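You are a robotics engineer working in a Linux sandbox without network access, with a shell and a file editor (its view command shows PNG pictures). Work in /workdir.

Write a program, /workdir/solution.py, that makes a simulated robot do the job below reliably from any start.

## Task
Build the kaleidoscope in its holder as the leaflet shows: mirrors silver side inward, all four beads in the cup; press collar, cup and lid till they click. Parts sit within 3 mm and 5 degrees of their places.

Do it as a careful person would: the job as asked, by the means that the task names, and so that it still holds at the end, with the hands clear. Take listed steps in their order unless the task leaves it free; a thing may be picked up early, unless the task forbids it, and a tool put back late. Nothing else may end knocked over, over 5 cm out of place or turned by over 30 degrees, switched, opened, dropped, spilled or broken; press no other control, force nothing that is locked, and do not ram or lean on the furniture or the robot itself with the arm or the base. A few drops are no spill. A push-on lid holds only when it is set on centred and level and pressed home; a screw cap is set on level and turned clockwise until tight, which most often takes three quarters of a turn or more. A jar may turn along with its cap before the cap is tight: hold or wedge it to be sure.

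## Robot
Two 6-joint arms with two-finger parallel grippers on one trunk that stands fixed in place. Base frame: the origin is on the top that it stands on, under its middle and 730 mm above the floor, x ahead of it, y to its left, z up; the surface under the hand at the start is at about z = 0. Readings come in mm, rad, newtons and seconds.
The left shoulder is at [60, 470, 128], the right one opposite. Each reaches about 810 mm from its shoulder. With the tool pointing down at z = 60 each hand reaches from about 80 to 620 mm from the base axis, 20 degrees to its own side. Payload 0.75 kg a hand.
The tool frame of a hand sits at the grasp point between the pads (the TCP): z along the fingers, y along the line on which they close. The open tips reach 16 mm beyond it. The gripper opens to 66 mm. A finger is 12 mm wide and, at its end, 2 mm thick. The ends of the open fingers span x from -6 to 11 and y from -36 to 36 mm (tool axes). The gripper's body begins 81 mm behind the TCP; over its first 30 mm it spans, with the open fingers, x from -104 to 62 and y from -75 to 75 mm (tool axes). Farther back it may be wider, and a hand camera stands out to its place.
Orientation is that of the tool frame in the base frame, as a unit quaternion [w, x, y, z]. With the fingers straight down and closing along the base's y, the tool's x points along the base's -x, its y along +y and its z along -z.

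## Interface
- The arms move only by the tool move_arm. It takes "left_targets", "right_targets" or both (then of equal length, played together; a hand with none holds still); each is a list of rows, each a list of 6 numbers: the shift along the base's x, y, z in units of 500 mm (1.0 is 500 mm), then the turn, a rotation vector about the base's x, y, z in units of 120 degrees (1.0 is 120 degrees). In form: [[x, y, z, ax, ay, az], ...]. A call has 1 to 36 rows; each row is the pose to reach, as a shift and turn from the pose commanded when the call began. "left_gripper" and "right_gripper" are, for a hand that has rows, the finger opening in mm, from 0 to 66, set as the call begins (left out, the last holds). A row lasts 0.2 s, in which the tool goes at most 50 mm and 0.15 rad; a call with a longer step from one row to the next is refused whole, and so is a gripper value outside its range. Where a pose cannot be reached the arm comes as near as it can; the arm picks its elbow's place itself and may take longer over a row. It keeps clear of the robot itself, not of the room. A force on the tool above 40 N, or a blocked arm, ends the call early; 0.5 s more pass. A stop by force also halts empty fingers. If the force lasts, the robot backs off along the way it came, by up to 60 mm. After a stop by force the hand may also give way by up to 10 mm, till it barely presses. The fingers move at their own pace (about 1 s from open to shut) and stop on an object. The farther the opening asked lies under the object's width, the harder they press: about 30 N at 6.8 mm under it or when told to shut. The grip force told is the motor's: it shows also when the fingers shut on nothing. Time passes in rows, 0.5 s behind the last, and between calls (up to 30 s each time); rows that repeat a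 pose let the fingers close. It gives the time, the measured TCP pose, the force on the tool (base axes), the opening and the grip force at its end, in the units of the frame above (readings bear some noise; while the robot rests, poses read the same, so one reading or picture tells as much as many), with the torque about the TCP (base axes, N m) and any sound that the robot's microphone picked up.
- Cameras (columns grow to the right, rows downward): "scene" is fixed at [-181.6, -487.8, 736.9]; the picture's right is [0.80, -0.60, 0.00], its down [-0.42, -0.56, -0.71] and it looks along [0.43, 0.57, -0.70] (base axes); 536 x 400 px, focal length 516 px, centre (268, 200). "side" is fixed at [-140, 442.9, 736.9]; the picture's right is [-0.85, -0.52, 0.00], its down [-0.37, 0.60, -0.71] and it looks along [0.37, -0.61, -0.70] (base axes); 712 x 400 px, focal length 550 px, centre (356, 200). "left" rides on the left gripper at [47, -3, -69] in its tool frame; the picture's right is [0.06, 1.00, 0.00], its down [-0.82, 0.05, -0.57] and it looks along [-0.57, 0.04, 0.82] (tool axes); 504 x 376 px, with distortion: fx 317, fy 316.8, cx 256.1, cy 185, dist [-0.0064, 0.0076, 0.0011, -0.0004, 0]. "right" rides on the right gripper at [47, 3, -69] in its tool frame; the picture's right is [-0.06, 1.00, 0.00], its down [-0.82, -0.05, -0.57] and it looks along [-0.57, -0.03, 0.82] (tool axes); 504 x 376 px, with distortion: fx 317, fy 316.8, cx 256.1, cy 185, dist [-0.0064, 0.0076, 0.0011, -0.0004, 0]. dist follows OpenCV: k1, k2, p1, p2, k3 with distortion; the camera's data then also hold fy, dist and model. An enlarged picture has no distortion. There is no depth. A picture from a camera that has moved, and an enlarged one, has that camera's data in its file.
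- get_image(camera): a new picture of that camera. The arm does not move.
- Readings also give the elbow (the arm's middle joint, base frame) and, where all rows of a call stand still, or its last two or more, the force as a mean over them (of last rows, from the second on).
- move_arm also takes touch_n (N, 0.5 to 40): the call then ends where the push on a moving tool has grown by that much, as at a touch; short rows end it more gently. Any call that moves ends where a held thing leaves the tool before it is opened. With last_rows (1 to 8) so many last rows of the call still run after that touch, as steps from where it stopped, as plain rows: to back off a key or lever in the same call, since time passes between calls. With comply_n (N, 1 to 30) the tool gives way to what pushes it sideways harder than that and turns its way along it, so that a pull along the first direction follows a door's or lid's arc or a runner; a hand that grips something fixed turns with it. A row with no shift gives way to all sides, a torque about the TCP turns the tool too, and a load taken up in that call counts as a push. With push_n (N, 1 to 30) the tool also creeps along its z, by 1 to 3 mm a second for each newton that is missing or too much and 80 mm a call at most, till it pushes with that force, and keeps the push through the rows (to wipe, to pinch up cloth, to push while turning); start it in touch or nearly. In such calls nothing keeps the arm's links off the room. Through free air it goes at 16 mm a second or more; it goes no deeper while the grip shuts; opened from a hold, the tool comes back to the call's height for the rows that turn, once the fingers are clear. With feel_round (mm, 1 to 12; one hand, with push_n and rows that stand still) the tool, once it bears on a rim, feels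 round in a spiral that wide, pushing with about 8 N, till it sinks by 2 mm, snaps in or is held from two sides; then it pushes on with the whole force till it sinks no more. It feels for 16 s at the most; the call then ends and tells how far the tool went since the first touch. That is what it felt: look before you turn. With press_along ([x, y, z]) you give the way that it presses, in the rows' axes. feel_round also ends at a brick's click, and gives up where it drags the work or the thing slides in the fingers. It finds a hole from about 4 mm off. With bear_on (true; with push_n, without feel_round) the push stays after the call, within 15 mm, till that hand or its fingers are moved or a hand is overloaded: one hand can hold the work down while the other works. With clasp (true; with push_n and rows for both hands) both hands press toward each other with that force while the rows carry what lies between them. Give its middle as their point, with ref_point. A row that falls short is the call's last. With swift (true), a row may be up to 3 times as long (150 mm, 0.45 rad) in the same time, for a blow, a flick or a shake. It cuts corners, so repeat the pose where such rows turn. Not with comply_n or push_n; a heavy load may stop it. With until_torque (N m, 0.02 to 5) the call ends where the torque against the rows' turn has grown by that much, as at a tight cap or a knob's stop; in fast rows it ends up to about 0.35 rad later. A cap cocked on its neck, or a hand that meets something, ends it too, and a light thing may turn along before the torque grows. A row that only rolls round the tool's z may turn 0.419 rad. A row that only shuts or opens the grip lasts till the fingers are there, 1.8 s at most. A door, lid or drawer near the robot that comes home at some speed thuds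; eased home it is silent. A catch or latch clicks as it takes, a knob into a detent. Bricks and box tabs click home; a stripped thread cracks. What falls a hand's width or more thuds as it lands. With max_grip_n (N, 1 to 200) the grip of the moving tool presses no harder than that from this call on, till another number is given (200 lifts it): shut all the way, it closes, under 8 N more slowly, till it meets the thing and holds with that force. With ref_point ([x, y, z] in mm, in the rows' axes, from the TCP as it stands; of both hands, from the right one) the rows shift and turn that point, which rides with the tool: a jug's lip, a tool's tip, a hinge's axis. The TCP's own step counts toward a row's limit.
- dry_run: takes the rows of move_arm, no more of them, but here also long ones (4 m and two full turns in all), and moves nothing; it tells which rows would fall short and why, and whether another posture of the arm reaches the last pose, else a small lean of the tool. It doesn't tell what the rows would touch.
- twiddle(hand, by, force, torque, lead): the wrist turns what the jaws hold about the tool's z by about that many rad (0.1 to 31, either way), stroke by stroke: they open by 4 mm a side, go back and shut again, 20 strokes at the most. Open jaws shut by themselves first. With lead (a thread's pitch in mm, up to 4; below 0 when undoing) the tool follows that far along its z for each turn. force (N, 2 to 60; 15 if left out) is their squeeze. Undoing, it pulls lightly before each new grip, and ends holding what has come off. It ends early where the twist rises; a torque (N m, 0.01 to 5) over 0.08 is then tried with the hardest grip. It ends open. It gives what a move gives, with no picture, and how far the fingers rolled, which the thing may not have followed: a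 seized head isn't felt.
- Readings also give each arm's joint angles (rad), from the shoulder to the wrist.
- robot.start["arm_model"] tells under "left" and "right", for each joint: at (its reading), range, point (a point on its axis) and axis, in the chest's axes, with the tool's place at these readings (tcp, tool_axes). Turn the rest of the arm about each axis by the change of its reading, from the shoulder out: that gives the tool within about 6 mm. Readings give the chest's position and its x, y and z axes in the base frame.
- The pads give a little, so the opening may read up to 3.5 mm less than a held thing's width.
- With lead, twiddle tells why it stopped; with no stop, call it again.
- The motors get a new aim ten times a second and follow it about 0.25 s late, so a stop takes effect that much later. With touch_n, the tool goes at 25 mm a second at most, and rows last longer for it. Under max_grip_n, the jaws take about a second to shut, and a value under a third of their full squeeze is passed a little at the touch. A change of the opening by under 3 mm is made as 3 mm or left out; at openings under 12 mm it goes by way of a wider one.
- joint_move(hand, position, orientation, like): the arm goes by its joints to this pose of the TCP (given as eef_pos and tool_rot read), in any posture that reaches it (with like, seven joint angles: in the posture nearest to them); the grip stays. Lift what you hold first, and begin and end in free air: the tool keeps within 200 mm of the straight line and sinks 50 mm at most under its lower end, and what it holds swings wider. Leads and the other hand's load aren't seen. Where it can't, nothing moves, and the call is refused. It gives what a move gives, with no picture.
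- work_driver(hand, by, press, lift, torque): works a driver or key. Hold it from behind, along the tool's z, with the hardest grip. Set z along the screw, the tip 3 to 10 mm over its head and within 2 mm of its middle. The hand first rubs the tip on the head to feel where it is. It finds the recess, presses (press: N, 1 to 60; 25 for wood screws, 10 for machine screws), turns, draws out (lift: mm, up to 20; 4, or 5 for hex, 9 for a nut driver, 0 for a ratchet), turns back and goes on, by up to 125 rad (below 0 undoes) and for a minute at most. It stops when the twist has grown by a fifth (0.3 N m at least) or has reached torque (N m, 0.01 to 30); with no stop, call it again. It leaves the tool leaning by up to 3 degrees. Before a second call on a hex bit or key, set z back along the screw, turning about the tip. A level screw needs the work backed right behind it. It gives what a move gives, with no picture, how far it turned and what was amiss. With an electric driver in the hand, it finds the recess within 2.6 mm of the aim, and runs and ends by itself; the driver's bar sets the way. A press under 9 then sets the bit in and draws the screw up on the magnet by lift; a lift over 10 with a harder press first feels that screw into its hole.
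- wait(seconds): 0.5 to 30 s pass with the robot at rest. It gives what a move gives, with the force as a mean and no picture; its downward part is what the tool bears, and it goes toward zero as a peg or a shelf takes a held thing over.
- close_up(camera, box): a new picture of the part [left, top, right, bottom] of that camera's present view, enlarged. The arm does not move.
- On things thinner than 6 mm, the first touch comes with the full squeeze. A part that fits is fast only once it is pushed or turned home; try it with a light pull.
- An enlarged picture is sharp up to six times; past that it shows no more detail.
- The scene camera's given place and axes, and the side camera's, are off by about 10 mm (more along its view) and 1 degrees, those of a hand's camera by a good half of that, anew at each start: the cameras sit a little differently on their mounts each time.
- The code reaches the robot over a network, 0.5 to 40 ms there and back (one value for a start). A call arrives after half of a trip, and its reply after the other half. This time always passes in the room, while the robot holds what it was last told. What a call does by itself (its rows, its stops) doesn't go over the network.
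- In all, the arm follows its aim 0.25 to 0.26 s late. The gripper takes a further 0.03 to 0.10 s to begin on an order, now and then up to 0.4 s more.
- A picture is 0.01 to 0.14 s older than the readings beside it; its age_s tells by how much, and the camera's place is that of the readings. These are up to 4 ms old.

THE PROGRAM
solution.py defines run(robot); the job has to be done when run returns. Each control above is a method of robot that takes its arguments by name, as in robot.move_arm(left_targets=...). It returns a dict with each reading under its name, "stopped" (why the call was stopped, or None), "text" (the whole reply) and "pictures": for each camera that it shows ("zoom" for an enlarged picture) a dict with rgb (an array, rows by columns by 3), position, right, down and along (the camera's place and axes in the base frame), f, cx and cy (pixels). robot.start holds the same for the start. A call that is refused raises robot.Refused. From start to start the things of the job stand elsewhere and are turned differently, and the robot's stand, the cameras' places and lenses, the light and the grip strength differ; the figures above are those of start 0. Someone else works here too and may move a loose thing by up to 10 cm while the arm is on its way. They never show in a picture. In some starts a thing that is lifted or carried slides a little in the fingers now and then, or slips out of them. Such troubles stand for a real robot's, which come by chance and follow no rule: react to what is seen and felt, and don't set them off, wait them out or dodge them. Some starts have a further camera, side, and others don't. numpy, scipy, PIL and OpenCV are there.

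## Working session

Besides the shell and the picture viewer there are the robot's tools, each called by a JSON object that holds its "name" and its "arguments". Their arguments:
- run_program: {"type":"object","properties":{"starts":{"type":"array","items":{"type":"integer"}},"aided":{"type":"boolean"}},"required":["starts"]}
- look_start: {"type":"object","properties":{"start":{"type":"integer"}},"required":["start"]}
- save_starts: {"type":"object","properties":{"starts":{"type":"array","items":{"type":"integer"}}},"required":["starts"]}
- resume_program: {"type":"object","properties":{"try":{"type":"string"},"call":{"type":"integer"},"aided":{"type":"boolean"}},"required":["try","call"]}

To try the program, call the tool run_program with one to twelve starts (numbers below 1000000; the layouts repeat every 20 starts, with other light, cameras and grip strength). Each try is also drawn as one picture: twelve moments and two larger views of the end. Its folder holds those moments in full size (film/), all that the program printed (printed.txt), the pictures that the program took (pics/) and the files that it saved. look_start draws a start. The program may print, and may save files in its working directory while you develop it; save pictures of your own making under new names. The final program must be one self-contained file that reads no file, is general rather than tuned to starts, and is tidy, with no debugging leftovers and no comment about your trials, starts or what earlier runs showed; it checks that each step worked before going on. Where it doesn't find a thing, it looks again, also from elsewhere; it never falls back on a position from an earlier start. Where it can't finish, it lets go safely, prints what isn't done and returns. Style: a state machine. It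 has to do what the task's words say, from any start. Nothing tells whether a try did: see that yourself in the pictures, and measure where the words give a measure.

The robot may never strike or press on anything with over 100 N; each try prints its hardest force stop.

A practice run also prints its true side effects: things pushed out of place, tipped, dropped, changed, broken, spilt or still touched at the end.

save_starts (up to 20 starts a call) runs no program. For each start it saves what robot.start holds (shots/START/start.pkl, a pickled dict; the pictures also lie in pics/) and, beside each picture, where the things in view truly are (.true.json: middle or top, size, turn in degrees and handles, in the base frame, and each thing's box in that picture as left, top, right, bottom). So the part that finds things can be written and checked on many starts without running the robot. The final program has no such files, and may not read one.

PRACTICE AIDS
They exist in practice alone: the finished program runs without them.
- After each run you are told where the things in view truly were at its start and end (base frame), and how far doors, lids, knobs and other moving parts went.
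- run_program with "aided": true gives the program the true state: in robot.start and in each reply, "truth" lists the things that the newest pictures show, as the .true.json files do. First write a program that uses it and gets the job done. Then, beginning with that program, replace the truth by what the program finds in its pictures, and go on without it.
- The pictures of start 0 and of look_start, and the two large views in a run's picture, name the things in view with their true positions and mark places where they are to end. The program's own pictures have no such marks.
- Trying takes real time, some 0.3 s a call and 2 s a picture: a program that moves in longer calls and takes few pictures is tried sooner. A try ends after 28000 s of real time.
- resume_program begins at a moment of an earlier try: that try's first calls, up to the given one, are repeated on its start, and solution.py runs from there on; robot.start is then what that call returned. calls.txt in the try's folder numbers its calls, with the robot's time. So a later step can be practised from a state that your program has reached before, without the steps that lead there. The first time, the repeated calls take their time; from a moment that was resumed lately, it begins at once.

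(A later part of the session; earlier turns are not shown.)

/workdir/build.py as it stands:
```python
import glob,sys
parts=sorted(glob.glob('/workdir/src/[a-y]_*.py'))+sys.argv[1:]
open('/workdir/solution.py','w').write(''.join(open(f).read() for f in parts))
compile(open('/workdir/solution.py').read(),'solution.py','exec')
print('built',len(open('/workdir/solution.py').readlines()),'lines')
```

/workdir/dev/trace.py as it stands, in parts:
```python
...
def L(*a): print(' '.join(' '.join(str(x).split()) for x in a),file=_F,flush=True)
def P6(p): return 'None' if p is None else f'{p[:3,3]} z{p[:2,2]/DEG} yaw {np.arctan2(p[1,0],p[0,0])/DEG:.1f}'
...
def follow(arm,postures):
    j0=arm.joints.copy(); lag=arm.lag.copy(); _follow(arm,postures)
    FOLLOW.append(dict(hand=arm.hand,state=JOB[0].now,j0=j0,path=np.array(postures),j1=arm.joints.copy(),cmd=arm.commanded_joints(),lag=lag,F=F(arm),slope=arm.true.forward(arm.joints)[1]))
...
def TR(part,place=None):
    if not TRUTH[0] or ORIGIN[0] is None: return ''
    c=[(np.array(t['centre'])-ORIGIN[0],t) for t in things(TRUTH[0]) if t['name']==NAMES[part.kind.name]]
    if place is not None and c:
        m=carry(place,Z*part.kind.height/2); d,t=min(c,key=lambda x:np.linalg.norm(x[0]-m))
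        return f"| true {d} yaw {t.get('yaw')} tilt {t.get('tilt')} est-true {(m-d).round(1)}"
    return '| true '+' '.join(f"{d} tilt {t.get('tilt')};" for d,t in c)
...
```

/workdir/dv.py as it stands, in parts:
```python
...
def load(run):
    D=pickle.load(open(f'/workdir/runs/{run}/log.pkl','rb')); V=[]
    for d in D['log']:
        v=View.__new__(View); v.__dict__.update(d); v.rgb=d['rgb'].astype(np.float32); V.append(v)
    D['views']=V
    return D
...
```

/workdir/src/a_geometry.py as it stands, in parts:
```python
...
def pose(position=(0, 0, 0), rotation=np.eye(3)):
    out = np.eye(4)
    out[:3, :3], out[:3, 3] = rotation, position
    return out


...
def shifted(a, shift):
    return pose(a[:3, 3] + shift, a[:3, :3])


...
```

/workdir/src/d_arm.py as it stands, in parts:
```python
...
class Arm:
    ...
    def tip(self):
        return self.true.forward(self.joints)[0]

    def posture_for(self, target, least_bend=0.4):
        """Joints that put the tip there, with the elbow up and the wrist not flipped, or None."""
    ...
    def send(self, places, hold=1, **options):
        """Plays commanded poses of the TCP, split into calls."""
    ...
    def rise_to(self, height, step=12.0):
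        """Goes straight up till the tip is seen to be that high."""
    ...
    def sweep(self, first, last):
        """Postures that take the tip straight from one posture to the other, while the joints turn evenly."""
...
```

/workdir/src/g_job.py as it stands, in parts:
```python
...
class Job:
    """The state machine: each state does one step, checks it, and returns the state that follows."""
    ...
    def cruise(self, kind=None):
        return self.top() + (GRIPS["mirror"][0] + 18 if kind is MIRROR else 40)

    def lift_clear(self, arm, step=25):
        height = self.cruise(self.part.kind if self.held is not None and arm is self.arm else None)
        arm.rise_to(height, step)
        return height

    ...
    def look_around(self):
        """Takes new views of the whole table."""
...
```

{"name": "run_program", "arguments": {"starts": [219,220,222,228,231,232,233,236,237,238], "aided": true}}

```text
start 219: the program ran to its end; ended at 616 s after 440 calls; force stops 0; side effects: none; picture: runs/025_start219/film.png
truly, at the start (base frame, mm): mirror strip middle [213.0, 235.0, 63.0], turned -90.0 degrees; mirror strip middle [213.0, 175.0, 63.0], turned -90.0 degrees; mirror strip middle [213.0, 115.0, 63.0], turned -90.0 degrees; faceted bead middle [53.0, 130.0, 8.0], turned 131.0 degrees; faceted bead middle [79.0, -78.0, 20.0], turned -175.0 degrees; faceted bead middle [166.0, 118.0, 20.0], turned -79.0 degrees; faceted bead middle [251.0, 51.0, 20.0], turned -149.0 degrees; tube collar middle [117.0, 236.0, 30.0], turned -149.0 degrees; bead cup middle [273.0, 115.0, 24.0], turned -165.0 degrees; frosted lid middle [232.0, -184.0, 18.0], turned -98.0 degrees; kaleidoscope tube middle [183.0, 40.0, 58.0], turned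 -90.0 degrees; yellow painted t-shirt middle [396.0, 409.0, 32.0], its own corners (two of the hem, then the upper outer ends) [[317.0, 405.0, 1.0], [389.0, 413.0, 1.0], [445.0, 311.0, 1.0], [341.0, 486.0, 1.0]], the middle of its top edge [480.0, 387.0, 5.0], 20% lying open; kaleidoscope leaflet middle [478.0, 40.0, 133.0], turned -91.0 degrees; kit board middle [163.0, 40.0, 19.0], turned -90.0 degrees; teal painting smock middle [399.0, -317.0, 24.0], its own corners (two of the hem, then the upper outer ends) [[412.0, -221.0, 5.0], [487.0, -403.0, 3.0], [423.0, -360.0, 8.0], [344.0, -323.0, 3.0]], the middle of its top edge [465.0, -293.0, 1.0], 20% lying open
truly, at the end (base frame, mm): mirror strip middle [177.0, 31.0, 67.0], turned 150.0 degrees; mirror strip middle [177.0, 50.0, 67.0], turned 30.0 degrees; mirror strip middle [195.0, 41.0, 67.0], turned -90.0 degrees; faceted bead middle [193.0, 41.0, 132.0], turned -130.0 degrees; faceted bead middle [186.0, 54.0, 132.0], turned 76.0 degrees; faceted bead middle [184.0, 28.0, 132.0], turned 40.0 degrees; faceted bead middle [172.0, 46.0, 132.0], turned -42.0 degrees; tube collar middle [183.0, 41.0, 112.0], turned 1.0 degrees; bead cup middle [183.0, 41.0, 135.0], turned 73.0 degrees; frosted lid middle [183.0, 41.0, 147.0], turned 172.0 degrees; yellow painted t-shirt middle [396.0, 409.0, 32.0], its own corners (two of the hem, then the upper outer ends) [[317.0, 405.0, 1.0], [389.0, 413.0, 1.0], [445.0, 311.0, 1.0], [341.0, 486.0, 1.0]], the middle of its top edge [480.0, 387.0, 5.0], 20% lying open; teal painting smock middle [399.0, -317.0, 24.0], its own corners (two of the hem, then the upper outer ends) [[412.0, -221.0, 5.0], [487.0, -403.0, 3.0], [423.0, -360.0, 8.0], [344.0, -323.0, 3.0]], the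 middle of its top edge [465.0, -293.0, 1.0], 20% lying open; kaleidoscope tube middle [183.0, 41.0, 58.0], turned -90.0 degrees; kaleidoscope leaflet middle [478.0, 40.0, 133.0], turned -91.0 degrees; kit board middle [163.0, 40.0, 19.0], turned -90.0 degrees
The kaleidoscope is built.
built 10 1111111111 882s

start 220: the program ran to its end; ended at 614 s after 463 calls; force stops 0; side effects: none; picture: runs/025_start220/film.png
truly, at the start (base frame, mm): mirror strip middle [213.0, 185.0, 63.0], turned -90.0 degrees; mirror strip middle [213.0, 125.0, 63.0], turned -90.0 degrees; mirror strip middle [213.0, 65.0, 63.0], turned -90.0 degrees; faceted bead middle [128.0, -31.0, 20.0], turned -48.0 degrees; faceted bead middle [258.0, -59.0, 20.0], turned -7.0 degrees; faceted bead middle [88.0, -155.0, 20.0], turned 77.0 degrees; faceted bead middle [163.0, -249.0, 8.0], turned 132.0 degrees; tube collar middle [280.0, 82.0, 26.0], turned -156.0 degrees; bead cup middle [204.0, -131.0, 27.0], turned -166.0 degrees; frosted lid middle [240.0, -237.0, 16.0], turned -55.0 degrees; kaleidoscope leaflet middle [475.0, -20.0, 133.0], turned -94.0 degrees; kaleidoscope tube middle [183.0, -10.0, 58.0], turned -90.0 degrees; kit board middle [163.0, -10.0, 19.0], turned -90.0 degrees; teal painting smock middle [399.0, -367.0, 24.0], its own corners (two of the hem, then the upper outer ends) [[412.0, -271.0, 5.0], [487.0, -453.0, 3.0], [424.0, -410.0, 8.0], [344.0, -373.0, 3.0]], the middle of its top edge [465.0, -343.0, 1.0], 20% lying open; yellow painted t-shirt middle [396.0, 359.0, 32.0], its own corners (two of the hem, then the upper outer ends) [[317.0, 355.0, 1.0], [389.0, 363.0, 1.0], [445.0, 261.0, 1.0], [341.0, 436.0, 1.0]], the middle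 of its top edge [480.0, 337.0, 5.0], 20% lying open
truly, at the end (base frame, mm): mirror strip middle [177.0, -19.0, 67.0], turned 150.0 degrees; mirror strip middle [178.0, 0.0, 67.0], turned 30.0 degrees; mirror strip middle [195.0, -9.0, 67.0], turned -90.0 degrees; faceted bead middle [196.0, -7.0, 132.0], turned -32.0 degrees; faceted bead middle [185.0, -23.0, 132.0], turned 110.0 degrees; faceted bead middle [182.0, 2.0, 132.0], turned 138.0 degrees; faceted bead middle [172.0, -10.0, 132.0], turned -67.0 degrees; tube collar middle [183.0, -10.0, 112.0], turned 99.0 degrees; bead cup middle [183.0, -10.0, 135.0], turned -90.0 degrees; frosted lid middle [183.0, -10.0, 147.0], turned 17.0 degrees; yellow painted t-shirt middle [396.0, 359.0, 32.0], its own corners (two of the hem, then the upper outer ends) [[317.0, 355.0, 1.0], [389.0, 363.0, 1.0], [445.0, 261.0, 1.0], [341.0, 436.0, 1.0]], the middle of its top edge [480.0, 337.0, 5.0], 20% lying open; teal painting smock middle [399.0, -367.0, 24.0], its own corners (two of the hem, then the upper outer ends) [[412.0, -271.0, 5.0], [487.0, -453.0, 3.0], [424.0, -410.0, 8.0], [344.0, -373.0, 3.0]], the middle of its top edge [465.0, -343.0, 1.0], 20% lying open; kaleidoscope tube middle [183.0, -10.0, 58.0], turned -90.0 degrees; kaleidoscope leaflet middle [475.0, -20.0, 133.0], turned -94.0 degrees
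The kaleidoscope is built.
built 10 1111211111 877s dry dry dry dry dry dry dry

start 222: the program ran to its end; ended at 609 s after 455 calls; force stops 0; side effects: none; picture: runs/025_start222/film.png
truly, at the start (base frame, mm): mirror strip middle [213.0, 235.0, 63.0], turned -90.0 degrees; mirror strip middle [213.0, 175.0, 63.0], turned -90.0 degrees; mirror strip middle [213.0, 115.0, 63.0], turned -90.0 degrees; faceted bead middle [136.0, -55.0, 20.0], turned -2.0 degrees; faceted bead middle [211.0, -53.0, 20.0], turned -63.0 degrees; faceted bead middle [260.0, -159.0, 20.0], turned 56.0 degrees; faceted bead middle [249.0, 12.0, 20.0], turned 96.0 degrees; tube collar middle [151.0, 279.0, 28.0], turned -137.0 degrees; bead cup middle [78.0, 181.0, 27.0], turned 43.0 degrees; frosted lid middle [208.0, -143.0, 18.0], turned 90.0 degrees; yellow painted t-shirt middle [396.0, 409.0, 32.0], its own corners (two of the hem, then the upper outer ends) [[317.0, 405.0, 1.0], [389.0, 413.0, 1.0], [445.0, 311.0, 1.0], [341.0, 486.0, 1.0]], the middle of its top edge [480.0, 387.0, 5.0], 20% lying open; teal painting smock middle [399.0, -317.0, 24.0], its own corners (two of the hem, then the upper outer ends) [[412.0, -221.0, 5.0], [487.0, -403.0, 3.0], [423.0, -360.0, 8.0], [344.0, -323.0, 3.0]], the middle of its top edge [465.0, -293.0, 1.0], 20% lying open; kaleidoscope leaflet middle [434.0, 50.0, 133.0], turned -101.0 degrees; kaleidoscope tube middle [183.0, 40.0, 58.0], turned -90.0 degrees; kit board middle [163.0, 40.0, 19.0], turned -90.0 degrees
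truly, at the end (base frame, mm): mirror strip middle [177.0, 30.0, 67.0], turned 150.0 degrees; mirror strip middle [177.0, 49.0, 67.0], turned 30.0 degrees; mirror strip middle [195.0, 39.0, 67.0], turned -90.0 degrees; faceted bead middle [191.0, 44.0, 132.0], turned 55.0 degrees; faceted bead middle [177.0, 51.0, 132.0], turned -106.0 degrees; faceted bead middle [173.0, 34.0, 132.0], turned -46.0 degrees; faceted bead middle [187.0, 29.0, 132.0], turned 89.0 degrees; tube collar middle [183.0, 40.0, 112.0], turned 167.0 degrees; bead cup middle [183.0, 40.0, 135.0], turned -31.0 degrees; frosted lid middle [183.0, 40.0, 147.0], turned -60.0 degrees; yellow painted t-shirt middle [396.0, 409.0, 32.0], its own corners (two of the hem, then the upper outer ends) [[317.0, 405.0, 1.0], [389.0, 413.0, 1.0], [445.0, 311.0, 1.0], [341.0, 486.0, 1.0]], the middle of its top edge [480.0, 387.0, 5.0], 20% lying open; teal painting smock middle [399.0, -317.0, 24.0], its own corners (two of the hem, then the upper outer ends) [[412.0, -221.0, 5.0], [487.0, -403.0, 3.0], [423.0, -360.0, 8.0], [344.0, -323.0, 3.0]], the middle of its top edge [465.0, -293.0, 1.0], 20% lying open; kaleidoscope leaflet middle [434.0, 50.0, 133.0], turned -101.0 degrees; kaleidoscope tube middle [183.0, 40.0, 58.0], turned -90.0 degrees; kit board middle [163.0, 40.0, 19.0], turned -90.0 degrees
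The kaleidoscope is built.
built 10 1111111111 891s

start 228: the program ran to its end; ended at 611 s after 441 calls; force stops 0; side effects: none; picture: runs/025_start228/film.png
truly, at the start (base frame, mm): mirror strip middle [213.0, 235.0, 63.0], turned -90.0 degrees; mirror strip middle [213.0, 175.0, 63.0], turned -90.0 degrees; mirror strip middle [213.0, 115.0, 63.0], turned -90.0 degrees; faceted bead middle [96.0, 94.0, 20.0], turned 49.0 degrees; faceted bead middle [64.0, -155.0, 20.0], turned -165.0 degrees; faceted bead middle [177.0, 149.0, 20.0], turned -116.0 degrees; faceted bead middle [136.0, -116.0, 20.0], turned -103.0 degrees; tube collar middle [95.0, 250.0, 30.0], turned -45.0 degrees; bead cup middle [208.0, -55.0, 27.0], turned 90.0 degrees; frosted lid middle [243.0, -159.0, 18.0], turned -162.0 degrees; kaleidoscope leaflet middle [441.0, 25.0, 133.0], turned -88.0 degrees; kaleidoscope tube middle [183.0, 40.0, 58.0], turned -90.0 degrees; teal painting smock middle [399.0, -317.0, 24.0], its own corners (two of the hem, then the upper outer ends) [[412.0, -221.0, 5.0], [487.0, -403.0, 3.0], [424.0, -360.0, 8.0], [344.0, -323.0, 3.0]], the middle of its top edge [465.0, -293.0, 1.0], 20% lying open; kit board middle [163.0, 40.0, 19.0], turned -90.0 degrees; yellow painted t-shirt middle [396.0, 409.0, 32.0], its own corners (two of the hem, then the upper outer ends) [[317.0, 405.0, 1.0], [389.0, 413.0, 1.0], [445.0, 311.0, 1.0], [341.0, 486.0, 1.0]], the middle of its top edge [480.0, 387.0, 5.0], 20% lying open
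truly, at the end (base frame, mm): mirror strip middle [178.0, 31.0, 67.0], turned 150.0 degrees; mirror strip middle [178.0, 51.0, 67.0], turned 30.0 degrees; mirror strip middle [195.0, 41.0, 67.0], turned -90.0 degrees; faceted bead middle [192.0, 39.0, 132.0], turned 148.0 degrees; faceted bead middle [187.0, 54.0, 132.0], turned 5.0 degrees; faceted bead middle [176.0, 32.0, 132.0], turned 150.0 degrees; faceted bead middle [174.0, 47.0, 132.0], turned -7.0 degrees; tube collar middle [183.0, 41.0, 112.0], turned -119.0 degrees; bead cup middle [183.0, 41.0, 135.0], turned 15.0 degrees; frosted lid middle [183.0, 41.0, 147.0], turned -72.0 degrees; yellow painted t-shirt middle [396.0, 409.0, 32.0], its own corners (two of the hem, then the upper outer ends) [[317.0, 405.0, 1.0], [389.0, 413.0, 1.0], [445.0, 311.0, 1.0], [341.0, 486.0, 1.0]], the middle of its top edge [480.0, 387.0, 5.0], 20% lying open; teal painting smock middle [399.0, -317.0, 24.0], its own corners (two of the hem, then the upper outer ends) [[412.0, -221.0, 5.0], [487.0, -403.0, 3.0], [424.0, -360.0, 8.0], [344.0, -323.0, 3.0]], the middle of its top edge [465.0, -293.0, 1.0], 20% lying open; kaleidoscope tube middle [183.0, 41.0, 58.0], turned -90.0 degrees; kaleidoscope leaflet middle [441.0, 25.0, 133.0], turned -88.0 degrees; kit board middle [163.0, 40.0, 19.0], turned -90.0 degrees
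The kaleidoscope is built.
built 10 1111111111 873s

start 231: the program ran to its end; ended at 557 s after 426 calls; force stops 0; side effects: none; picture: runs/025_start231/film.png
truly, at the start (base frame, mm): mirror strip middle [213.0, 235.0, 63.0], turned -90.0 degrees; mirror strip middle [213.0, 175.0, 63.0], turned -90.0 degrees; mirror strip middle [213.0, 115.0, 63.0], turned -90.0 degrees; faceted bead middle [157.0, 120.0, 20.0], turned -14.0 degrees; faceted bead middle [257.0, -40.0, 20.0], turned -96.0 degrees; faceted bead middle [71.0, -162.0, 20.0], turned -140.0 degrees; faceted bead middle [153.0, -59.0, 20.0], turned 86.0 degrees; tube collar middle [106.0, 196.0, 30.0], turned -119.0 degrees; bead cup middle [275.0, 99.0, 23.0], turned -105.0 degrees; frosted lid middle [269.0, -156.0, 16.0], turned -172.0 degrees; kaleidoscope tube middle [183.0, 40.0, 58.0], turned -90.0 degrees; kaleidoscope leaflet middle [495.0, 41.0, 133.0], turned -93.0 degrees; kit board middle [163.0, 40.0, 19.0], turned -90.0 degrees; yellow painted t-shirt middle [396.0, 409.0, 32.0], its own corners (two of the hem, then the upper outer ends) [[317.0, 405.0, 1.0], [389.0, 413.0, 1.0], [445.0, 311.0, 1.0], [341.0, 486.0, 1.0]], the middle of its top edge [480.0, 387.0, 5.0], 20% lying open; teal painting smock middle [399.0, -317.0, 24.0], its own corners (two of the hem, then the upper outer ends) [[412.0, -221.0, 5.0], [487.0, -403.0, 3.0], [423.0, -360.0, 8.0], [344.0, -323.0, 3.0]], the middle of its top edge [465.0, -293.0, 1.0], 20% lying open
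truly, at the end (base frame, mm): mirror strip middle [177.0, 30.0, 67.0], turned 149.0 degrees; mirror strip middle [178.0, 49.0, 67.0], turned 29.0 degrees; mirror strip middle [195.0, 39.0, 67.0], turned -90.0 degrees; faceted bead middle [192.0, 40.0, 132.0], turned -133.0 degrees; faceted bead middle [181.0, 27.0, 132.0], turned -119.0 degrees; faceted bead middle [182.0, 52.0, 132.0], turned 34.0 degrees; faceted bead middle [171.0, 40.0, 132.0], turned -39.0 degrees; tube collar middle [183.0, 40.0, 112.0], turned 29.0 degrees; bead cup middle [183.0, 40.0, 135.0], turned 179.0 degrees; frosted lid middle [183.0, 40.0, 147.0], turned 144.0 degrees; yellow painted t-shirt middle [396.0, 409.0, 32.0], its own corners (two of the hem, then the upper outer ends) [[317.0, 405.0, 1.0], [389.0, 413.0, 1.0], [445.0, 311.0, 1.0], [341.0, 486.0, 1.0]], the middle of its top edge [480.0, 387.0, 5.0], 20% lying open; teal painting smock middle [399.0, -317.0, 24.0], its own corners (two of the hem, then the upper outer ends) [[412.0, -221.0, 5.0], [487.0, -403.0, 3.0], [423.0, -360.0, 8.0], [344.0, -323.0, 3.0]], the middle of its top edge [465.0, -293.0, 1.0], 20% lying open; kaleidoscope tube middle [183.0, 40.0, 58.0], turned -91.0 degrees; kit board middle [163.0, 40.0, 19.0], turned -90.0 degrees; kaleidoscope leaflet middle [495.0, 41.0, 133.0], turned -93.0 degrees
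The kaleidoscope is built.
built 10 1111111111 805s

start 232: the program ran to its end; ended at 591 s after 471 calls; force stops 0; side effects: none; picture: runs/025_start232/film.png
truly, at the start (base frame, mm): mirror strip middle [213.0, 235.0, 63.0], turned -90.0 degrees; mirror strip middle [213.0, 175.0, 63.0], turned -90.0 degrees; mirror strip middle [213.0, 115.0, 63.0], turned -90.0 degrees; faceted bead middle [119.0, -20.0, 20.0], turned 37.0 degrees; faceted bead middle [173.0, -172.0, 20.0], turned 86.0 degrees; faceted bead middle [259.0, -56.0, 20.0], turned 26.0 degrees; faceted bead middle [26.0, -171.0, 8.0], turned -20.0 degrees; tube collar middle [111.0, 237.0, 30.0], turned -34.0 degrees; bead cup middle [183.0, -68.0, 27.0], turned 6.0 degrees; frosted lid middle [262.0, -119.0, 18.0], turned -80.0 degrees; kaleidoscope leaflet middle [466.0, 48.0, 133.0], turned -75.0 degrees; kaleidoscope tube middle [183.0, 40.0, 58.0], turned -90.0 degrees; teal painting smock middle [399.0, -317.0, 24.0], its own corners (two of the hem, then the upper outer ends) [[412.0, -221.0, 5.0], [487.0, -403.0, 3.0], [423.0, -360.0, 8.0], [344.0, -323.0, 3.0]], the middle of its top edge [465.0, -293.0, 1.0], 20% lying open; kit board middle [163.0, 40.0, 19.0], turned -90.0 degrees; yellow painted t-shirt middle [396.0, 409.0, 32.0], its own corners (two of the hem, then the upper outer ends) [[317.0, 405.0, 1.0], [389.0, 413.0, 1.0], [445.0, 311.0, 1.0], [341.0, 486.0, 1.0]], the middle of its top edge [480.0, 387.0, 5.0], 20% lying open
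truly, at the end (base frame, mm): mirror strip middle [177.0, 30.0, 67.0], turned 150.0 degrees; mirror strip middle [178.0, 51.0, 67.0], turned 30.0 degrees; mirror strip middle [195.0, 40.0, 67.0], turned -90.0 degrees; faceted bead middle [191.0, 45.0, 132.0], turned 12.0 degrees; faceted bead middle [176.0, 51.0, 132.0], turned -91.0 degrees; faceted bead middle [173.0, 32.0, 132.0], turned 64.0 degrees; faceted bead middle [189.0, 30.0, 132.0], turned 51.0 degrees; tube collar middle [183.0, 40.0, 112.0], turned -109.0 degrees; bead cup middle [183.0, 40.0, 135.0], turned 156.0 degrees; frosted lid middle [183.0, 40.0, 147.0], turned -6.0 degrees; yellow painted t-shirt middle [396.0, 409.0, 32.0], its own corners (two of the hem, then the upper outer ends) [[317.0, 405.0, 1.0], [389.0, 413.0, 1.0], [445.0, 311.0, 1.0], [341.0, 486.0, 1.0]], the middle of its top edge [480.0, 387.0, 5.0], 20% lying open; teal painting smock middle [399.0, -317.0, 24.0], its own corners (two of the hem, then the upper outer ends) [[412.0, -221.0, 5.0], [487.0, -403.0, 3.0], [423.0, -360.0, 8.0], [344.0, -323.0, 3.0]], the middle of its top edge [465.0, -293.0, 1.0], 20% lying open; kaleidoscope tube middle [183.0, 40.0, 58.0], turned -90.0 degrees; kaleidoscope leaflet middle [466.0, 48.0, 133.0], turned -75.0 degrees; kit board middle [163.0, 40.0, 19.0], turned -90.0 degrees
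The kaleidoscope is built.
built 10 1131111111 907s

start 233: the program ran to its end; ended at 616 s after 463 calls; force stops 0; side effects: none; picture: runs/025_start233/film.png
truly, at the start (base frame, mm): mirror strip middle [213.0, 235.0, 63.0], turned -90.0 degrees; mirror strip middle [213.0, 175.0, 63.0], turned -90.0 degrees; mirror strip middle [213.0, 115.0, 63.0], turned -90.0 degrees; faceted bead middle [17.0, 116.0, 8.0], turned -11.0 degrees; faceted bead middle [290.0, -117.0, 7.0], turned -31.0 degrees; faceted bead middle [132.0, 172.0, 20.0], turned -46.0 degrees; faceted bead middle [65.0, -174.0, 20.0], turned -138.0 degrees; tube collar middle [84.0, 238.0, 30.0], turned -119.0 degrees; bead cup middle [208.0, -55.0, 27.0], turned 90.0 degrees; frosted lid middle [208.0, -143.0, 18.0], turned 90.0 degrees; kaleidoscope tube middle [183.0, 40.0, 58.0], turned -90.0 degrees; kaleidoscope leaflet middle [513.0, 37.0, 133.0], turned -92.0 degrees; teal painting smock middle [399.0, -317.0, 24.0], its own corners (two of the hem, then the upper outer ends) [[412.0, -221.0, 5.0], [487.0, -403.0, 3.0], [424.0, -360.0, 8.0], [344.0, -323.0, 3.0]], the middle of its top edge [465.0, -293.0, 1.0], 20% lying open; kit board middle [163.0, 40.0, 19.0], turned -90.0 degrees; yellow painted t-shirt middle [396.0, 409.0, 32.0], its own corners (two of the hem, then the upper outer ends) [[317.0, 405.0, 1.0], [389.0, 413.0, 1.0], [445.0, 311.0, 1.0], [341.0, 486.0, 1.0]], the middle of its top edge [480.0, 387.0, 5.0], 20% lying open
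truly, at the end (base frame, mm): mirror strip middle [177.0, 31.0, 67.0], turned 150.0 degrees; mirror strip middle [177.0, 50.0, 67.0], turned 30.0 degrees; mirror strip middle [194.0, 41.0, 67.0], turned -90.0 degrees; faceted bead middle [190.0, 31.0, 132.0], turned 2.0 degrees; faceted bead middle [174.0, 32.0, 132.0], turned 44.0 degrees; faceted bead middle [193.0, 50.0, 132.0], turned -114.0 degrees; faceted bead middle [178.0, 48.0, 132.0], turned -75.0 degrees; tube collar middle [183.0, 41.0, 112.0], turned -173.0 degrees; bead cup middle [183.0, 41.0, 135.0], turned 0.0 degrees; frosted lid middle [183.0, 41.0, 147.0], turned 165.0 degrees; yellow painted t-shirt middle [396.0, 409.0, 32.0], its own corners (two of the hem, then the upper outer ends) [[317.0, 405.0, 1.0], [389.0, 413.0, 1.0], [445.0, 311.0, 1.0], [341.0, 486.0, 1.0]], the middle of its top edge [480.0, 387.0, 5.0], 20% lying open; teal painting smock middle [399.0, -317.0, 24.0], its own corners (two of the hem, then the upper outer ends) [[412.0, -221.0, 5.0], [487.0, -403.0, 3.0], [424.0, -360.0, 8.0], [344.0, -323.0, 3.0]], the middle of its top edge [465.0, -293.0, 1.0], 20% lying open; kaleidoscope tube middle [183.0, 41.0, 58.0], turned -90.0 degrees; kit board middle [163.0, 40.0, 19.0], turned -90.0 degrees
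The kaleidoscope is built.
built 10 1111111111 877s

start 236: the program ran to its end; ended at 625 s after 449 calls; force stops 0; side effects: none; picture: runs/025_start236/film.png
truly, at the start (base frame, mm): mirror strip middle [213.0, 235.0, 63.0], turned -90.0 degrees; mirror strip middle [213.0, 175.0, 63.0], turned -90.0 degrees; mirror strip middle [213.0, 115.0, 63.0], turned -90.0 degrees; faceted bead middle [133.0, 90.0, 20.0], turned 48.0 degrees; faceted bead middle [256.0, 52.0, 20.0], turned 152.0 degrees; faceted bead middle [162.0, -169.0, 20.0], turned -144.0 degrees; faceted bead middle [104.0, -135.0, 20.0], turned -152.0 degrees; tube collar middle [142.0, 188.0, 30.0], turned 72.0 degrees; bead cup middle [274.0, -8.0, 24.0], turned 2.0 degrees; frosted lid middle [269.0, -114.0, 16.0], turned -121.0 degrees; kaleidoscope tube middle [183.0, 40.0, 58.0], turned -90.0 degrees; yellow painted t-shirt middle [396.0, 409.0, 32.0], its own corners (two of the hem, then the upper outer ends) [[317.0, 405.0, 1.0], [389.0, 413.0, 1.0], [445.0, 311.0, 1.0], [341.0, 486.0, 1.0]], the middle of its top edge [480.0, 387.0, 5.0], 20% lying open; kit board middle [163.0, 40.0, 19.0], turned -90.0 degrees; kaleidoscope leaflet middle [521.0, 24.0, 133.0], turned -87.0 degrees; teal painting smock middle [399.0, -317.0, 24.0], its own corners (two of the hem, then the upper outer ends) [[412.0, -221.0, 5.0], [487.0, -403.0, 3.0], [424.0, -360.0, 8.0], [344.0, -323.0, 3.0]], the middle of its top edge [465.0, -293.0, 1.0], 20% lying open
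truly, at the end (base frame, mm): mirror strip middle [177.0, 30.0, 67.0], turned 150.0 degrees; mirror strip middle [178.0, 50.0, 67.0], turned 30.0 degrees; mirror strip middle [195.0, 40.0, 67.0], turned -90.0 degrees; faceted bead middle [194.0, 38.0, 132.0], turned 4.0 degrees; faceted bead middle [181.0, 53.0, 132.0], turned 69.0 degrees; faceted bead middle [183.0, 27.0, 132.0], turned -78.0 degrees; faceted bead middle [171.0, 38.0, 132.0], turned -109.0 degrees; tube collar middle [183.0, 40.0, 112.0], turned -2.0 degrees; bead cup middle [183.0, 40.0, 135.0], turned 79.0 degrees; frosted lid middle [183.0, 40.0, 147.0], turned 116.0 degrees; yellow painted t-shirt middle [396.0, 409.0, 32.0], its own corners (two of the hem, then the upper outer ends) [[317.0, 405.0, 1.0], [389.0, 413.0, 1.0], [445.0, 311.0, 1.0], [341.0, 486.0, 1.0]], the middle of its top edge [480.0, 387.0, 5.0], 20% lying open; teal painting smock middle [399.0, -317.0, 24.0], its own corners (two of the hem, then the upper outer ends) [[412.0, -221.0, 5.0], [487.0, -403.0, 3.0], [424.0, -360.0, 8.0], [344.0, -323.0, 3.0]], the middle of its top edge [465.0, -293.0, 1.0], 20% lying open; kaleidoscope tube middle [183.0, 40.0, 58.0], turned -90.0 degrees; kit board middle [163.0, 40.0, 19.0], turned -90.0 degrees
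The kaleidoscope is built.
built 10 1111111111 916s

start 237: the program ran to its end; ended at 608 s after 465 calls; force stops 0; side effects: none; picture: runs/025_start237/film.png
truly, at the start (base frame, mm): mirror strip middle [213.0, 235.0, 63.0], turned -90.0 degrees; mirror strip middle [213.0, 175.0, 63.0], turned -90.0 degrees; mirror strip middle [213.0, 115.0, 63.0], turned -90.0 degrees; faceted bead middle [103.0, 130.0, 20.0], turned -175.0 degrees; faceted bead middle [279.0, -146.0, 7.0], turned -91.0 degrees; faceted bead middle [161.0, 147.0, 20.0], turned -143.0 degrees; faceted bead middle [70.0, -178.0, 20.0], turned -45.0 degrees; tube collar middle [80.0, 222.0, 30.0], turned -116.0 degrees; bead cup middle [274.0, 127.0, 24.0], turned 23.0 degrees; frosted lid middle [167.0, -157.0, 18.0], turned -30.0 degrees; kaleidoscope tube middle [183.0, 40.0, 58.0], turned -90.0 degrees; kaleidoscope leaflet middle [493.0, 27.0, 133.0], turned -88.0 degrees; kit board middle [163.0, 40.0, 19.0], turned -90.0 degrees; yellow painted t-shirt middle [396.0, 409.0, 32.0], its own corners (two of the hem, then the upper outer ends) [[317.0, 405.0, 1.0], [389.0, 413.0, 1.0], [445.0, 311.0, 1.0], [341.0, 486.0, 1.0]], the middle of its top edge [480.0, 387.0, 5.0], 20% lying open; teal painting smock middle [399.0, -317.0, 24.0], its own corners (two of the hem, then the upper outer ends) [[412.0, -221.0, 5.0], [487.0, -403.0, 3.0], [424.0, -360.0, 8.0], [344.0, -323.0, 3.0]], the middle of its top edge [465.0, -293.0, 1.0], 20% lying open
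truly, at the end (base frame, mm): mirror strip middle [177.0, 30.0, 67.0], turned 150.0 degrees; mirror strip middle [178.0, 51.0, 67.0], turned 30.0 degrees; mirror strip middle [195.0, 41.0, 67.0], turned -90.0 degrees; faceted bead middle [193.0, 34.0, 132.0], turned 106.0 degrees; faceted bead middle [173.0, 50.0, 132.0], turned 138.0 degrees; faceted bead middle [176.0, 31.0, 132.0], turned 82.0 degrees; faceted bead middle [190.0, 53.0, 132.0], turned 104.0 degrees; tube collar middle [183.0, 40.0, 112.0], turned 170.0 degrees; bead cup middle [183.0, 40.0, 135.0], turned -95.0 degrees; frosted lid middle [183.0, 40.0, 147.0], turned 45.0 degrees; yellow painted t-shirt middle [396.0, 409.0, 32.0], its own corners (two of the hem, then the upper outer ends) [[317.0, 405.0, 1.0], [389.0, 413.0, 1.0], [445.0, 311.0, 1.0], [341.0, 486.0, 1.0]], the middle of its top edge [480.0, 387.0, 5.0], 20% lying open; teal painting smock middle [399.0, -317.0, 24.0], its own corners (two of the hem, then the upper outer ends) [[412.0, -221.0, 5.0], [487.0, -403.0, 3.0], [424.0, -360.0, 8.0], [344.0, -323.0, 3.0]], the middle of its top edge [465.0, -293.0, 1.0], 20% lying open; kaleidoscope tube middle [183.0, 40.0, 58.0], turned -90.0 degrees; kit board middle [163.0, 40.0, 19.0], turned -90.0 degrees
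The kaleidoscope is built.
built 10 1111111111 925s

start 238: the program ran to its end; ended at 574 s after 436 calls; force stops 0; side effects: none; picture: runs/025_start238/film.png
truly, at the start (base frame, mm): mirror strip middle [213.0, 235.0, 63.0], turned -90.0 degrees; mirror strip middle [213.0, 175.0, 63.0], turned -90.0 degrees; mirror strip middle [213.0, 115.0, 63.0], turned -90.0 degrees; faceted bead middle [81.0, 115.0, 20.0], turned -11.0 degrees; faceted bead middle [169.0, 115.0, 20.0], turned -67.0 degrees; faceted bead middle [88.0, 155.0, 20.0], turned 92.0 degrees; faceted bead middle [92.0, -87.0, 20.0], turned -23.0 degrees; tube collar middle [150.0, 214.0, 30.0], turned -140.0 degrees; bead cup middle [188.0, -42.0, 27.0], turned -85.0 degrees; frosted lid middle [242.0, -135.0, 18.0], turned 16.0 degrees; yellow painted t-shirt middle [396.0, 409.0, 32.0], its own corners (two of the hem, then the upper outer ends) [[317.0, 405.0, 1.0], [389.0, 413.0, 1.0], [445.0, 311.0, 1.0], [341.0, 486.0, 1.0]], the middle of its top edge [480.0, 387.0, 5.0], 20% lying open; teal painting smock middle [399.0, -317.0, 24.0], its own corners (two of the hem, then the upper outer ends) [[412.0, -221.0, 5.0], [487.0, -403.0, 3.0], [423.0, -360.0, 8.0], [344.0, -323.0, 3.0]], the middle of its top edge [465.0, -293.0, 1.0], 20% lying open; kaleidoscope leaflet middle [439.0, 15.0, 133.0], turned -92.0 degrees; kaleidoscope tube middle [183.0, 40.0, 58.0], turned -90.0 degrees
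truly, at the end (base frame, mm): mirror strip middle [177.0, 31.0, 67.0], turned 149.0 degrees; mirror strip middle [178.0, 50.0, 67.0], turned 29.0 degrees; mirror strip middle [195.0, 40.0, 67.0], turned -91.0 degrees; faceted bead middle [196.0, 37.0, 132.0], turned -156.0 degrees; faceted bead middle [182.0, 27.0, 132.0], turned -117.0 degrees; faceted bead middle [182.0, 52.0, 132.0], turned 22.0 degrees; faceted bead middle [170.0, 37.0, 132.0], turned 77.0 degrees; tube collar middle [183.0, 40.0, 112.0], turned 146.0 degrees; bead cup middle [183.0, 40.0, 135.0], turned -102.0 degrees; frosted lid middle [183.0, 40.0, 147.0], turned -179.0 degrees; yellow painted t-shirt middle [396.0, 409.0, 32.0], its own corners (two of the hem, then the upper outer ends) [[317.0, 405.0, 1.0], [389.0, 413.0, 1.0], [445.0, 311.0, 1.0], [341.0, 486.0, 1.0]], the middle of its top edge [480.0, 387.0, 5.0], 20% lying open; teal painting smock middle [399.0, -317.0, 24.0], its own corners (two of the hem, then the upper outer ends) [[412.0, -221.0, 5.0], [487.0, -403.0, 3.0], [423.0, -360.0, 8.0], [344.0, -323.0, 3.0]], the middle of its top edge [465.0, -293.0, 1.0], 20% lying open; kaleidoscope tube middle [183.0, 40.0, 58.0], turned -91.0 degrees; kit board middle [163.0, 40.0, 19.0], turned -90.0 degrees; kaleidoscope leaflet middle [439.0, 15.0, 133.0], turned -92.0 degrees
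The kaleidoscope is built.
built 10 1111111111 838s
```

```bash
cd /workdir; grep -E "^\. dry |again cup" runs/025_start220/log.txt | cut -c1-190 | sed -n '1,3p;14,20p'; awk '/^aim mirror 3/{f=1} /^drop_in mirror 3/{f=0} f' runs/025_start232/log.txt | cut -c1-170 | grep -v learn
```

```text
. again cup [ 21.25 -121.62 12.23] z[ 0.35 -0.1 ] yaw -0.0 | true [ 21. -121. 27.] yaw -166.0 tilt 0 est-true [ 0.3 -0.7 0.2]
. again cup [ 21.5 -121.69 12.09] z[-0.14 -0.07] yaw -0.0 | true [ 21. -121. 27.] yaw -166.0 tilt 0 est-true [ 0.5 -0.7 0.1]
. dry right hand would fall short: row 22 (row 22: the arm would meet the robot's body; short by 28.0 mm and 0.017 rad; no clear posture reaches the last pose from here; it does with the too
. dry run refused right [-54.65 -20.2 17.67] z[25.8 21.65] yaw -140.0
. dry right hand would fall short: row 14 (row 14: the arm would meet the robot's body; short by 10.0 mm and 0.017 rad; no clear posture reaches the last pose from here; it does with the too
. dry run refused right [-54.77 -20.08 17.67] z[21.65 25.8 ] yaw -130.0
aim mirror 3 left t=186 n=99
. held [ 0.12 0.01 86.07] z[ 0.37 -0.02] yaw 89.6 | true [ -5. -11. 180.] yaw 150.0 tilt 1 est-true [-0.8 1.2 -0.1]
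. line [ -6.5 -9.9 198. ] err [ 1.3 -0.1 -1.5] [ 0.2 -0.1 -0.2] F [ 3. -14. 3.]
. settle 5 [ 1.4 0.2 -1.5] -> [ 0.5 -0.1 -2. ]
. held [ 0.32 0.38 85.63] z[ 0. -0.22] yaw 89.6 | true [ -5. -11. 161.] yaw 149.0 tilt 0 est-true [-0.7 0.6 0.2]
. line [ -6.2 -10. 193.5] err [-0.2 0.3 0.2] [ 0.2 0.1 -0.1] F [-1. 5. -1.]
. settle 4 [-0.3 0.5 0.2] -> [ 0.1 0.1 -1.7]
insert mirror 3 left t=198 n=110
. line [ -6.2 -10. 182.5] err [ 0.4 -1.1 6.2] [-0.8 -0.5 -0.2] F [ 3. -9. 7.]
. line [ -5.7 -11.1 203.5] err [-0. 0.4 0.8] [-0. -0. 0.] F [-2. 11. -4.]
aim mirror 3 left t=201 n=112
. held [ 0.47 0.43 85.7 ] z[ 0.01 -0.14] yaw 89.6 | true [ -4. -12. 169.] yaw 150.0 tilt 0 est-true [-1.1 0.4 0.6]
. settle 4 [ 1.3 -2. 6.7] -> [ 0. -0.6 6.2]
. line [ -6.2 -9.8 197.6] err [-0.6 1.5 0.1] [ 0. -0. -0.1] F [ 0. -1. 4.]
. settle 8 [-0.6 1.6 0.1] -> [-0. -0.1 -2. ]
. held [ 0.4 0.46 85.68] z[-0.07 -0.2 ] yaw 89.5 | true [ -5. -11. 160.] yaw 150.0 tilt 1 est-true [-0.9 0.7 0.8]
. line [ -6.1 -9.9 193.6] err [1. 0.2 0.1] [ 0. -0.4 0.2] F [ 1. -3. 4.]
. settle 8 [1.5 0.2 0.1] -> [ 1.2 -1.4 -1.4]
insert mirror 3 left t=223 n=134
. line [ -6.1 -9.9 182.6] err [ 0.8 -0.8 6. ] [-1. -0.3 0.2] F [ 2. -10. 7.]
. line [ -5.3 -10.7 203.6] err [-0.3 -0.2 -0.1] [-0. 0.1 -0. ] F [-2. 10. -4.]
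aim mirror 3 left t=225 n=136
. held [ 0.37 0.25 85.55] z[-0.1 -0.13] yaw 89.5 | true [ -4. -13. 168.] yaw 150.0 tilt 0 est-true [-1.2 1.4 1. ]
. settle 2 [ 0.8 -1.4 6.1] -> [ 0.3 -0.5 7.1]
. line [ -6. -11. 197.5] err [-0.1 1.3 -1.5] [ 0.1 0. -0.1] F [ 1. -2. 4.]
. settle 7 [-0.2 1.5 -1.5] -> [-0.3 0.4 -3.9]
. held [ 0.35 0.18 85.61] z[-0.07 -0.21] yaw 89.5 | true [ -5. -12. 158.] yaw 149.0 tilt 1 est-true [-0.9 1.1 0.9]
. line [ -6.1 -11.1 193.5] err [ 0.5 -0.3 -2. ] [ 0.2 -0. 0.2] F [ 3. -13. 4.]
. settle 6 [ 0.5 -0. -2. ] -> [ 0.3 0.1 -1.7]
insert mirror 3 left t=243 n=153
. line [ -6.1 -11.1 182.5] err [ 0.1 -0. -0.2] [ 0.2 -0. -0. ] F [ 3. -12. 4.]
. line [ -6.1 -11.1 150.6] err [-0.5 -0.3 1.8] [ 0. -0.1 -0.1] F [ 2. -9. 3.]
. line [ -6.1 -11.1 111.9] err [-0.8 0.5 1.2] [-0.1 -0.1 -0.2] F [-1. 0. 3.]
```

```bash
cd /workdir; grep -n -B8 -A6 "held t" runs/012_start200/log.txt | cut -c1-220; python3 - <<'E'
import json
t=json.load(open('/workdir/shots/1/pics/000_scene.true.json')); t=t.get('things',t) if isinstance(t,dict) else t
for x in t:
    if x['name'] in('tube collar','bead cup','frosted lid'): print(x)
E
ls pics | head -40
```

```text
166-. line [103.6 92.6 46.8] err [ 0.6 0.7 -0. ] [-0.1 -0.2 0.2] F [ 1. -2. 4.]
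167-. settle 1 [ 7.9 0.8 22.8] -> [ 7.6 0.7 22.7]
168-. line [97. 92.5 25.8] err [ 0.9 -1.6 1.4] [-0.2 -0.4 -0.1] F [ 2. -2. 4.]
169-. settle 1 [ 1.5 -1.6 3.3] -> [ 0.5 -0.1 2.9]
170-. line [96. 92.4 24. ] err [0.5 0.6 0.8] [0.2 0.2 0. ] F [-0. -0. 4.]
171-. grip 0 -> 54.9 31.2
172-. line [100.8 93. 39.1] err [-0.2 2. -2.6] [0.5 0.3 0.1] F [-1. -1. -6.]
173-carry_over collar left t=246 n=160
174:. ! None stopped in row 5 (left hand): the held thing left the tool; the commanded pose is now the measured one F [-2. 2. -2.] w 0.0
175-recover collar left t=248 n=161
176-. line [100.4 94.4 168.3] err [ 0.7 -0.7 2.8] [-0.1 -0.1 0.2] F [-3. 4. -5.]
177-carry_over collar left t=250 n=163
178-. learn v30 (194, 0.82) [-0.7 -0.2 -0.3] [-0. -0.1 0.1]
179-. held None | true [122. 44. 29.] tilt 90;
180-look_around collar left t=250 n=163
{'name': 'tube collar', 'centre': [97.0, 249.0, 30.0], 'size': [57.0, 57.0, 36.0], 'yaw': 144.0, 'tilt': 0, 'foot_top_z': [12.0, 48.0], 'box': [168, 311, 209, 356]}
{'name': 'bead cup', 'centre': [208.0, -55.0, 27.0], 'size': [50.0, 50.0, 30.0], 'yaw': 90.0, 'tilt': 0, 'foot_top_z': [12.0, 42.0], 'box': [235, 163, 262, 193]}
{'name': 'frosted lid', 'centre': [227.0, -155.0, 18.0], 'size': [57.0, 57.0, 12.0], 'yaw': 28.0, 'tilt': 0, 'foot_top_z': [12.0, 24.0], 'box': [257, 133, 285, 157]}
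a.png
b.png
m.png
m0.png
m1.png
m2.png
m3.png
```

```bash
cd /workdir; cat > dev/drop.py <<'E'

# ================= dev: drop every part, then survey
import random
def _drop(j):
    arm,part=j.arm,j.part; j.now='drop'
    top=j.cruise(part.kind); z0=arm.tip()[2,3]; u=random.random()
    if u<0.5: arm.rise_to(z0+(top-z0)*random.uniform(0.3,1),25)
    else:
        j.lift_clear(arm)
        goal=arm.posture_for(pose((0,0,top),j.grasp.put[:3,:3]))
        P=arm.sweep(arm.joints,goal); arm.follow(P[:max(1,int(len(P)*random.uniform(0.1,0.8)))])
    at=arm.tip()@j.held
    arm.send([shifted(arm.command,8*Z)],hold=6,**{arm.hand+'_gripper':66.0})
    j.held=None; part.built=True; part.place=None
    j.robot.get_image(camera='scene')
    L('DROP',part.name,P6(at),TR(part))
    return j.choose
Job.carry_over=_drop
def _finish(j):
    j.part=None; j.look_around(); j.robot.get_image(camera='scene')
    for p in j.parts[2:6]+j.parts[-1:]: L('END',p.kind.name,TR(p))
    return None
Job.finish=_finish
_i2=Job.__init__
def _init2(j,robot):
    _i2(j,robot); random.seed(int(robot.start['left_eef_pos'][0]*100))
    for p in j.parts[7:9]: p.built=True
Job.__init__=_init2
MOST_TRIES=3
E
python3 build.py dev/trace.py dev/drop.py
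```

```text
built 1843 lines
```

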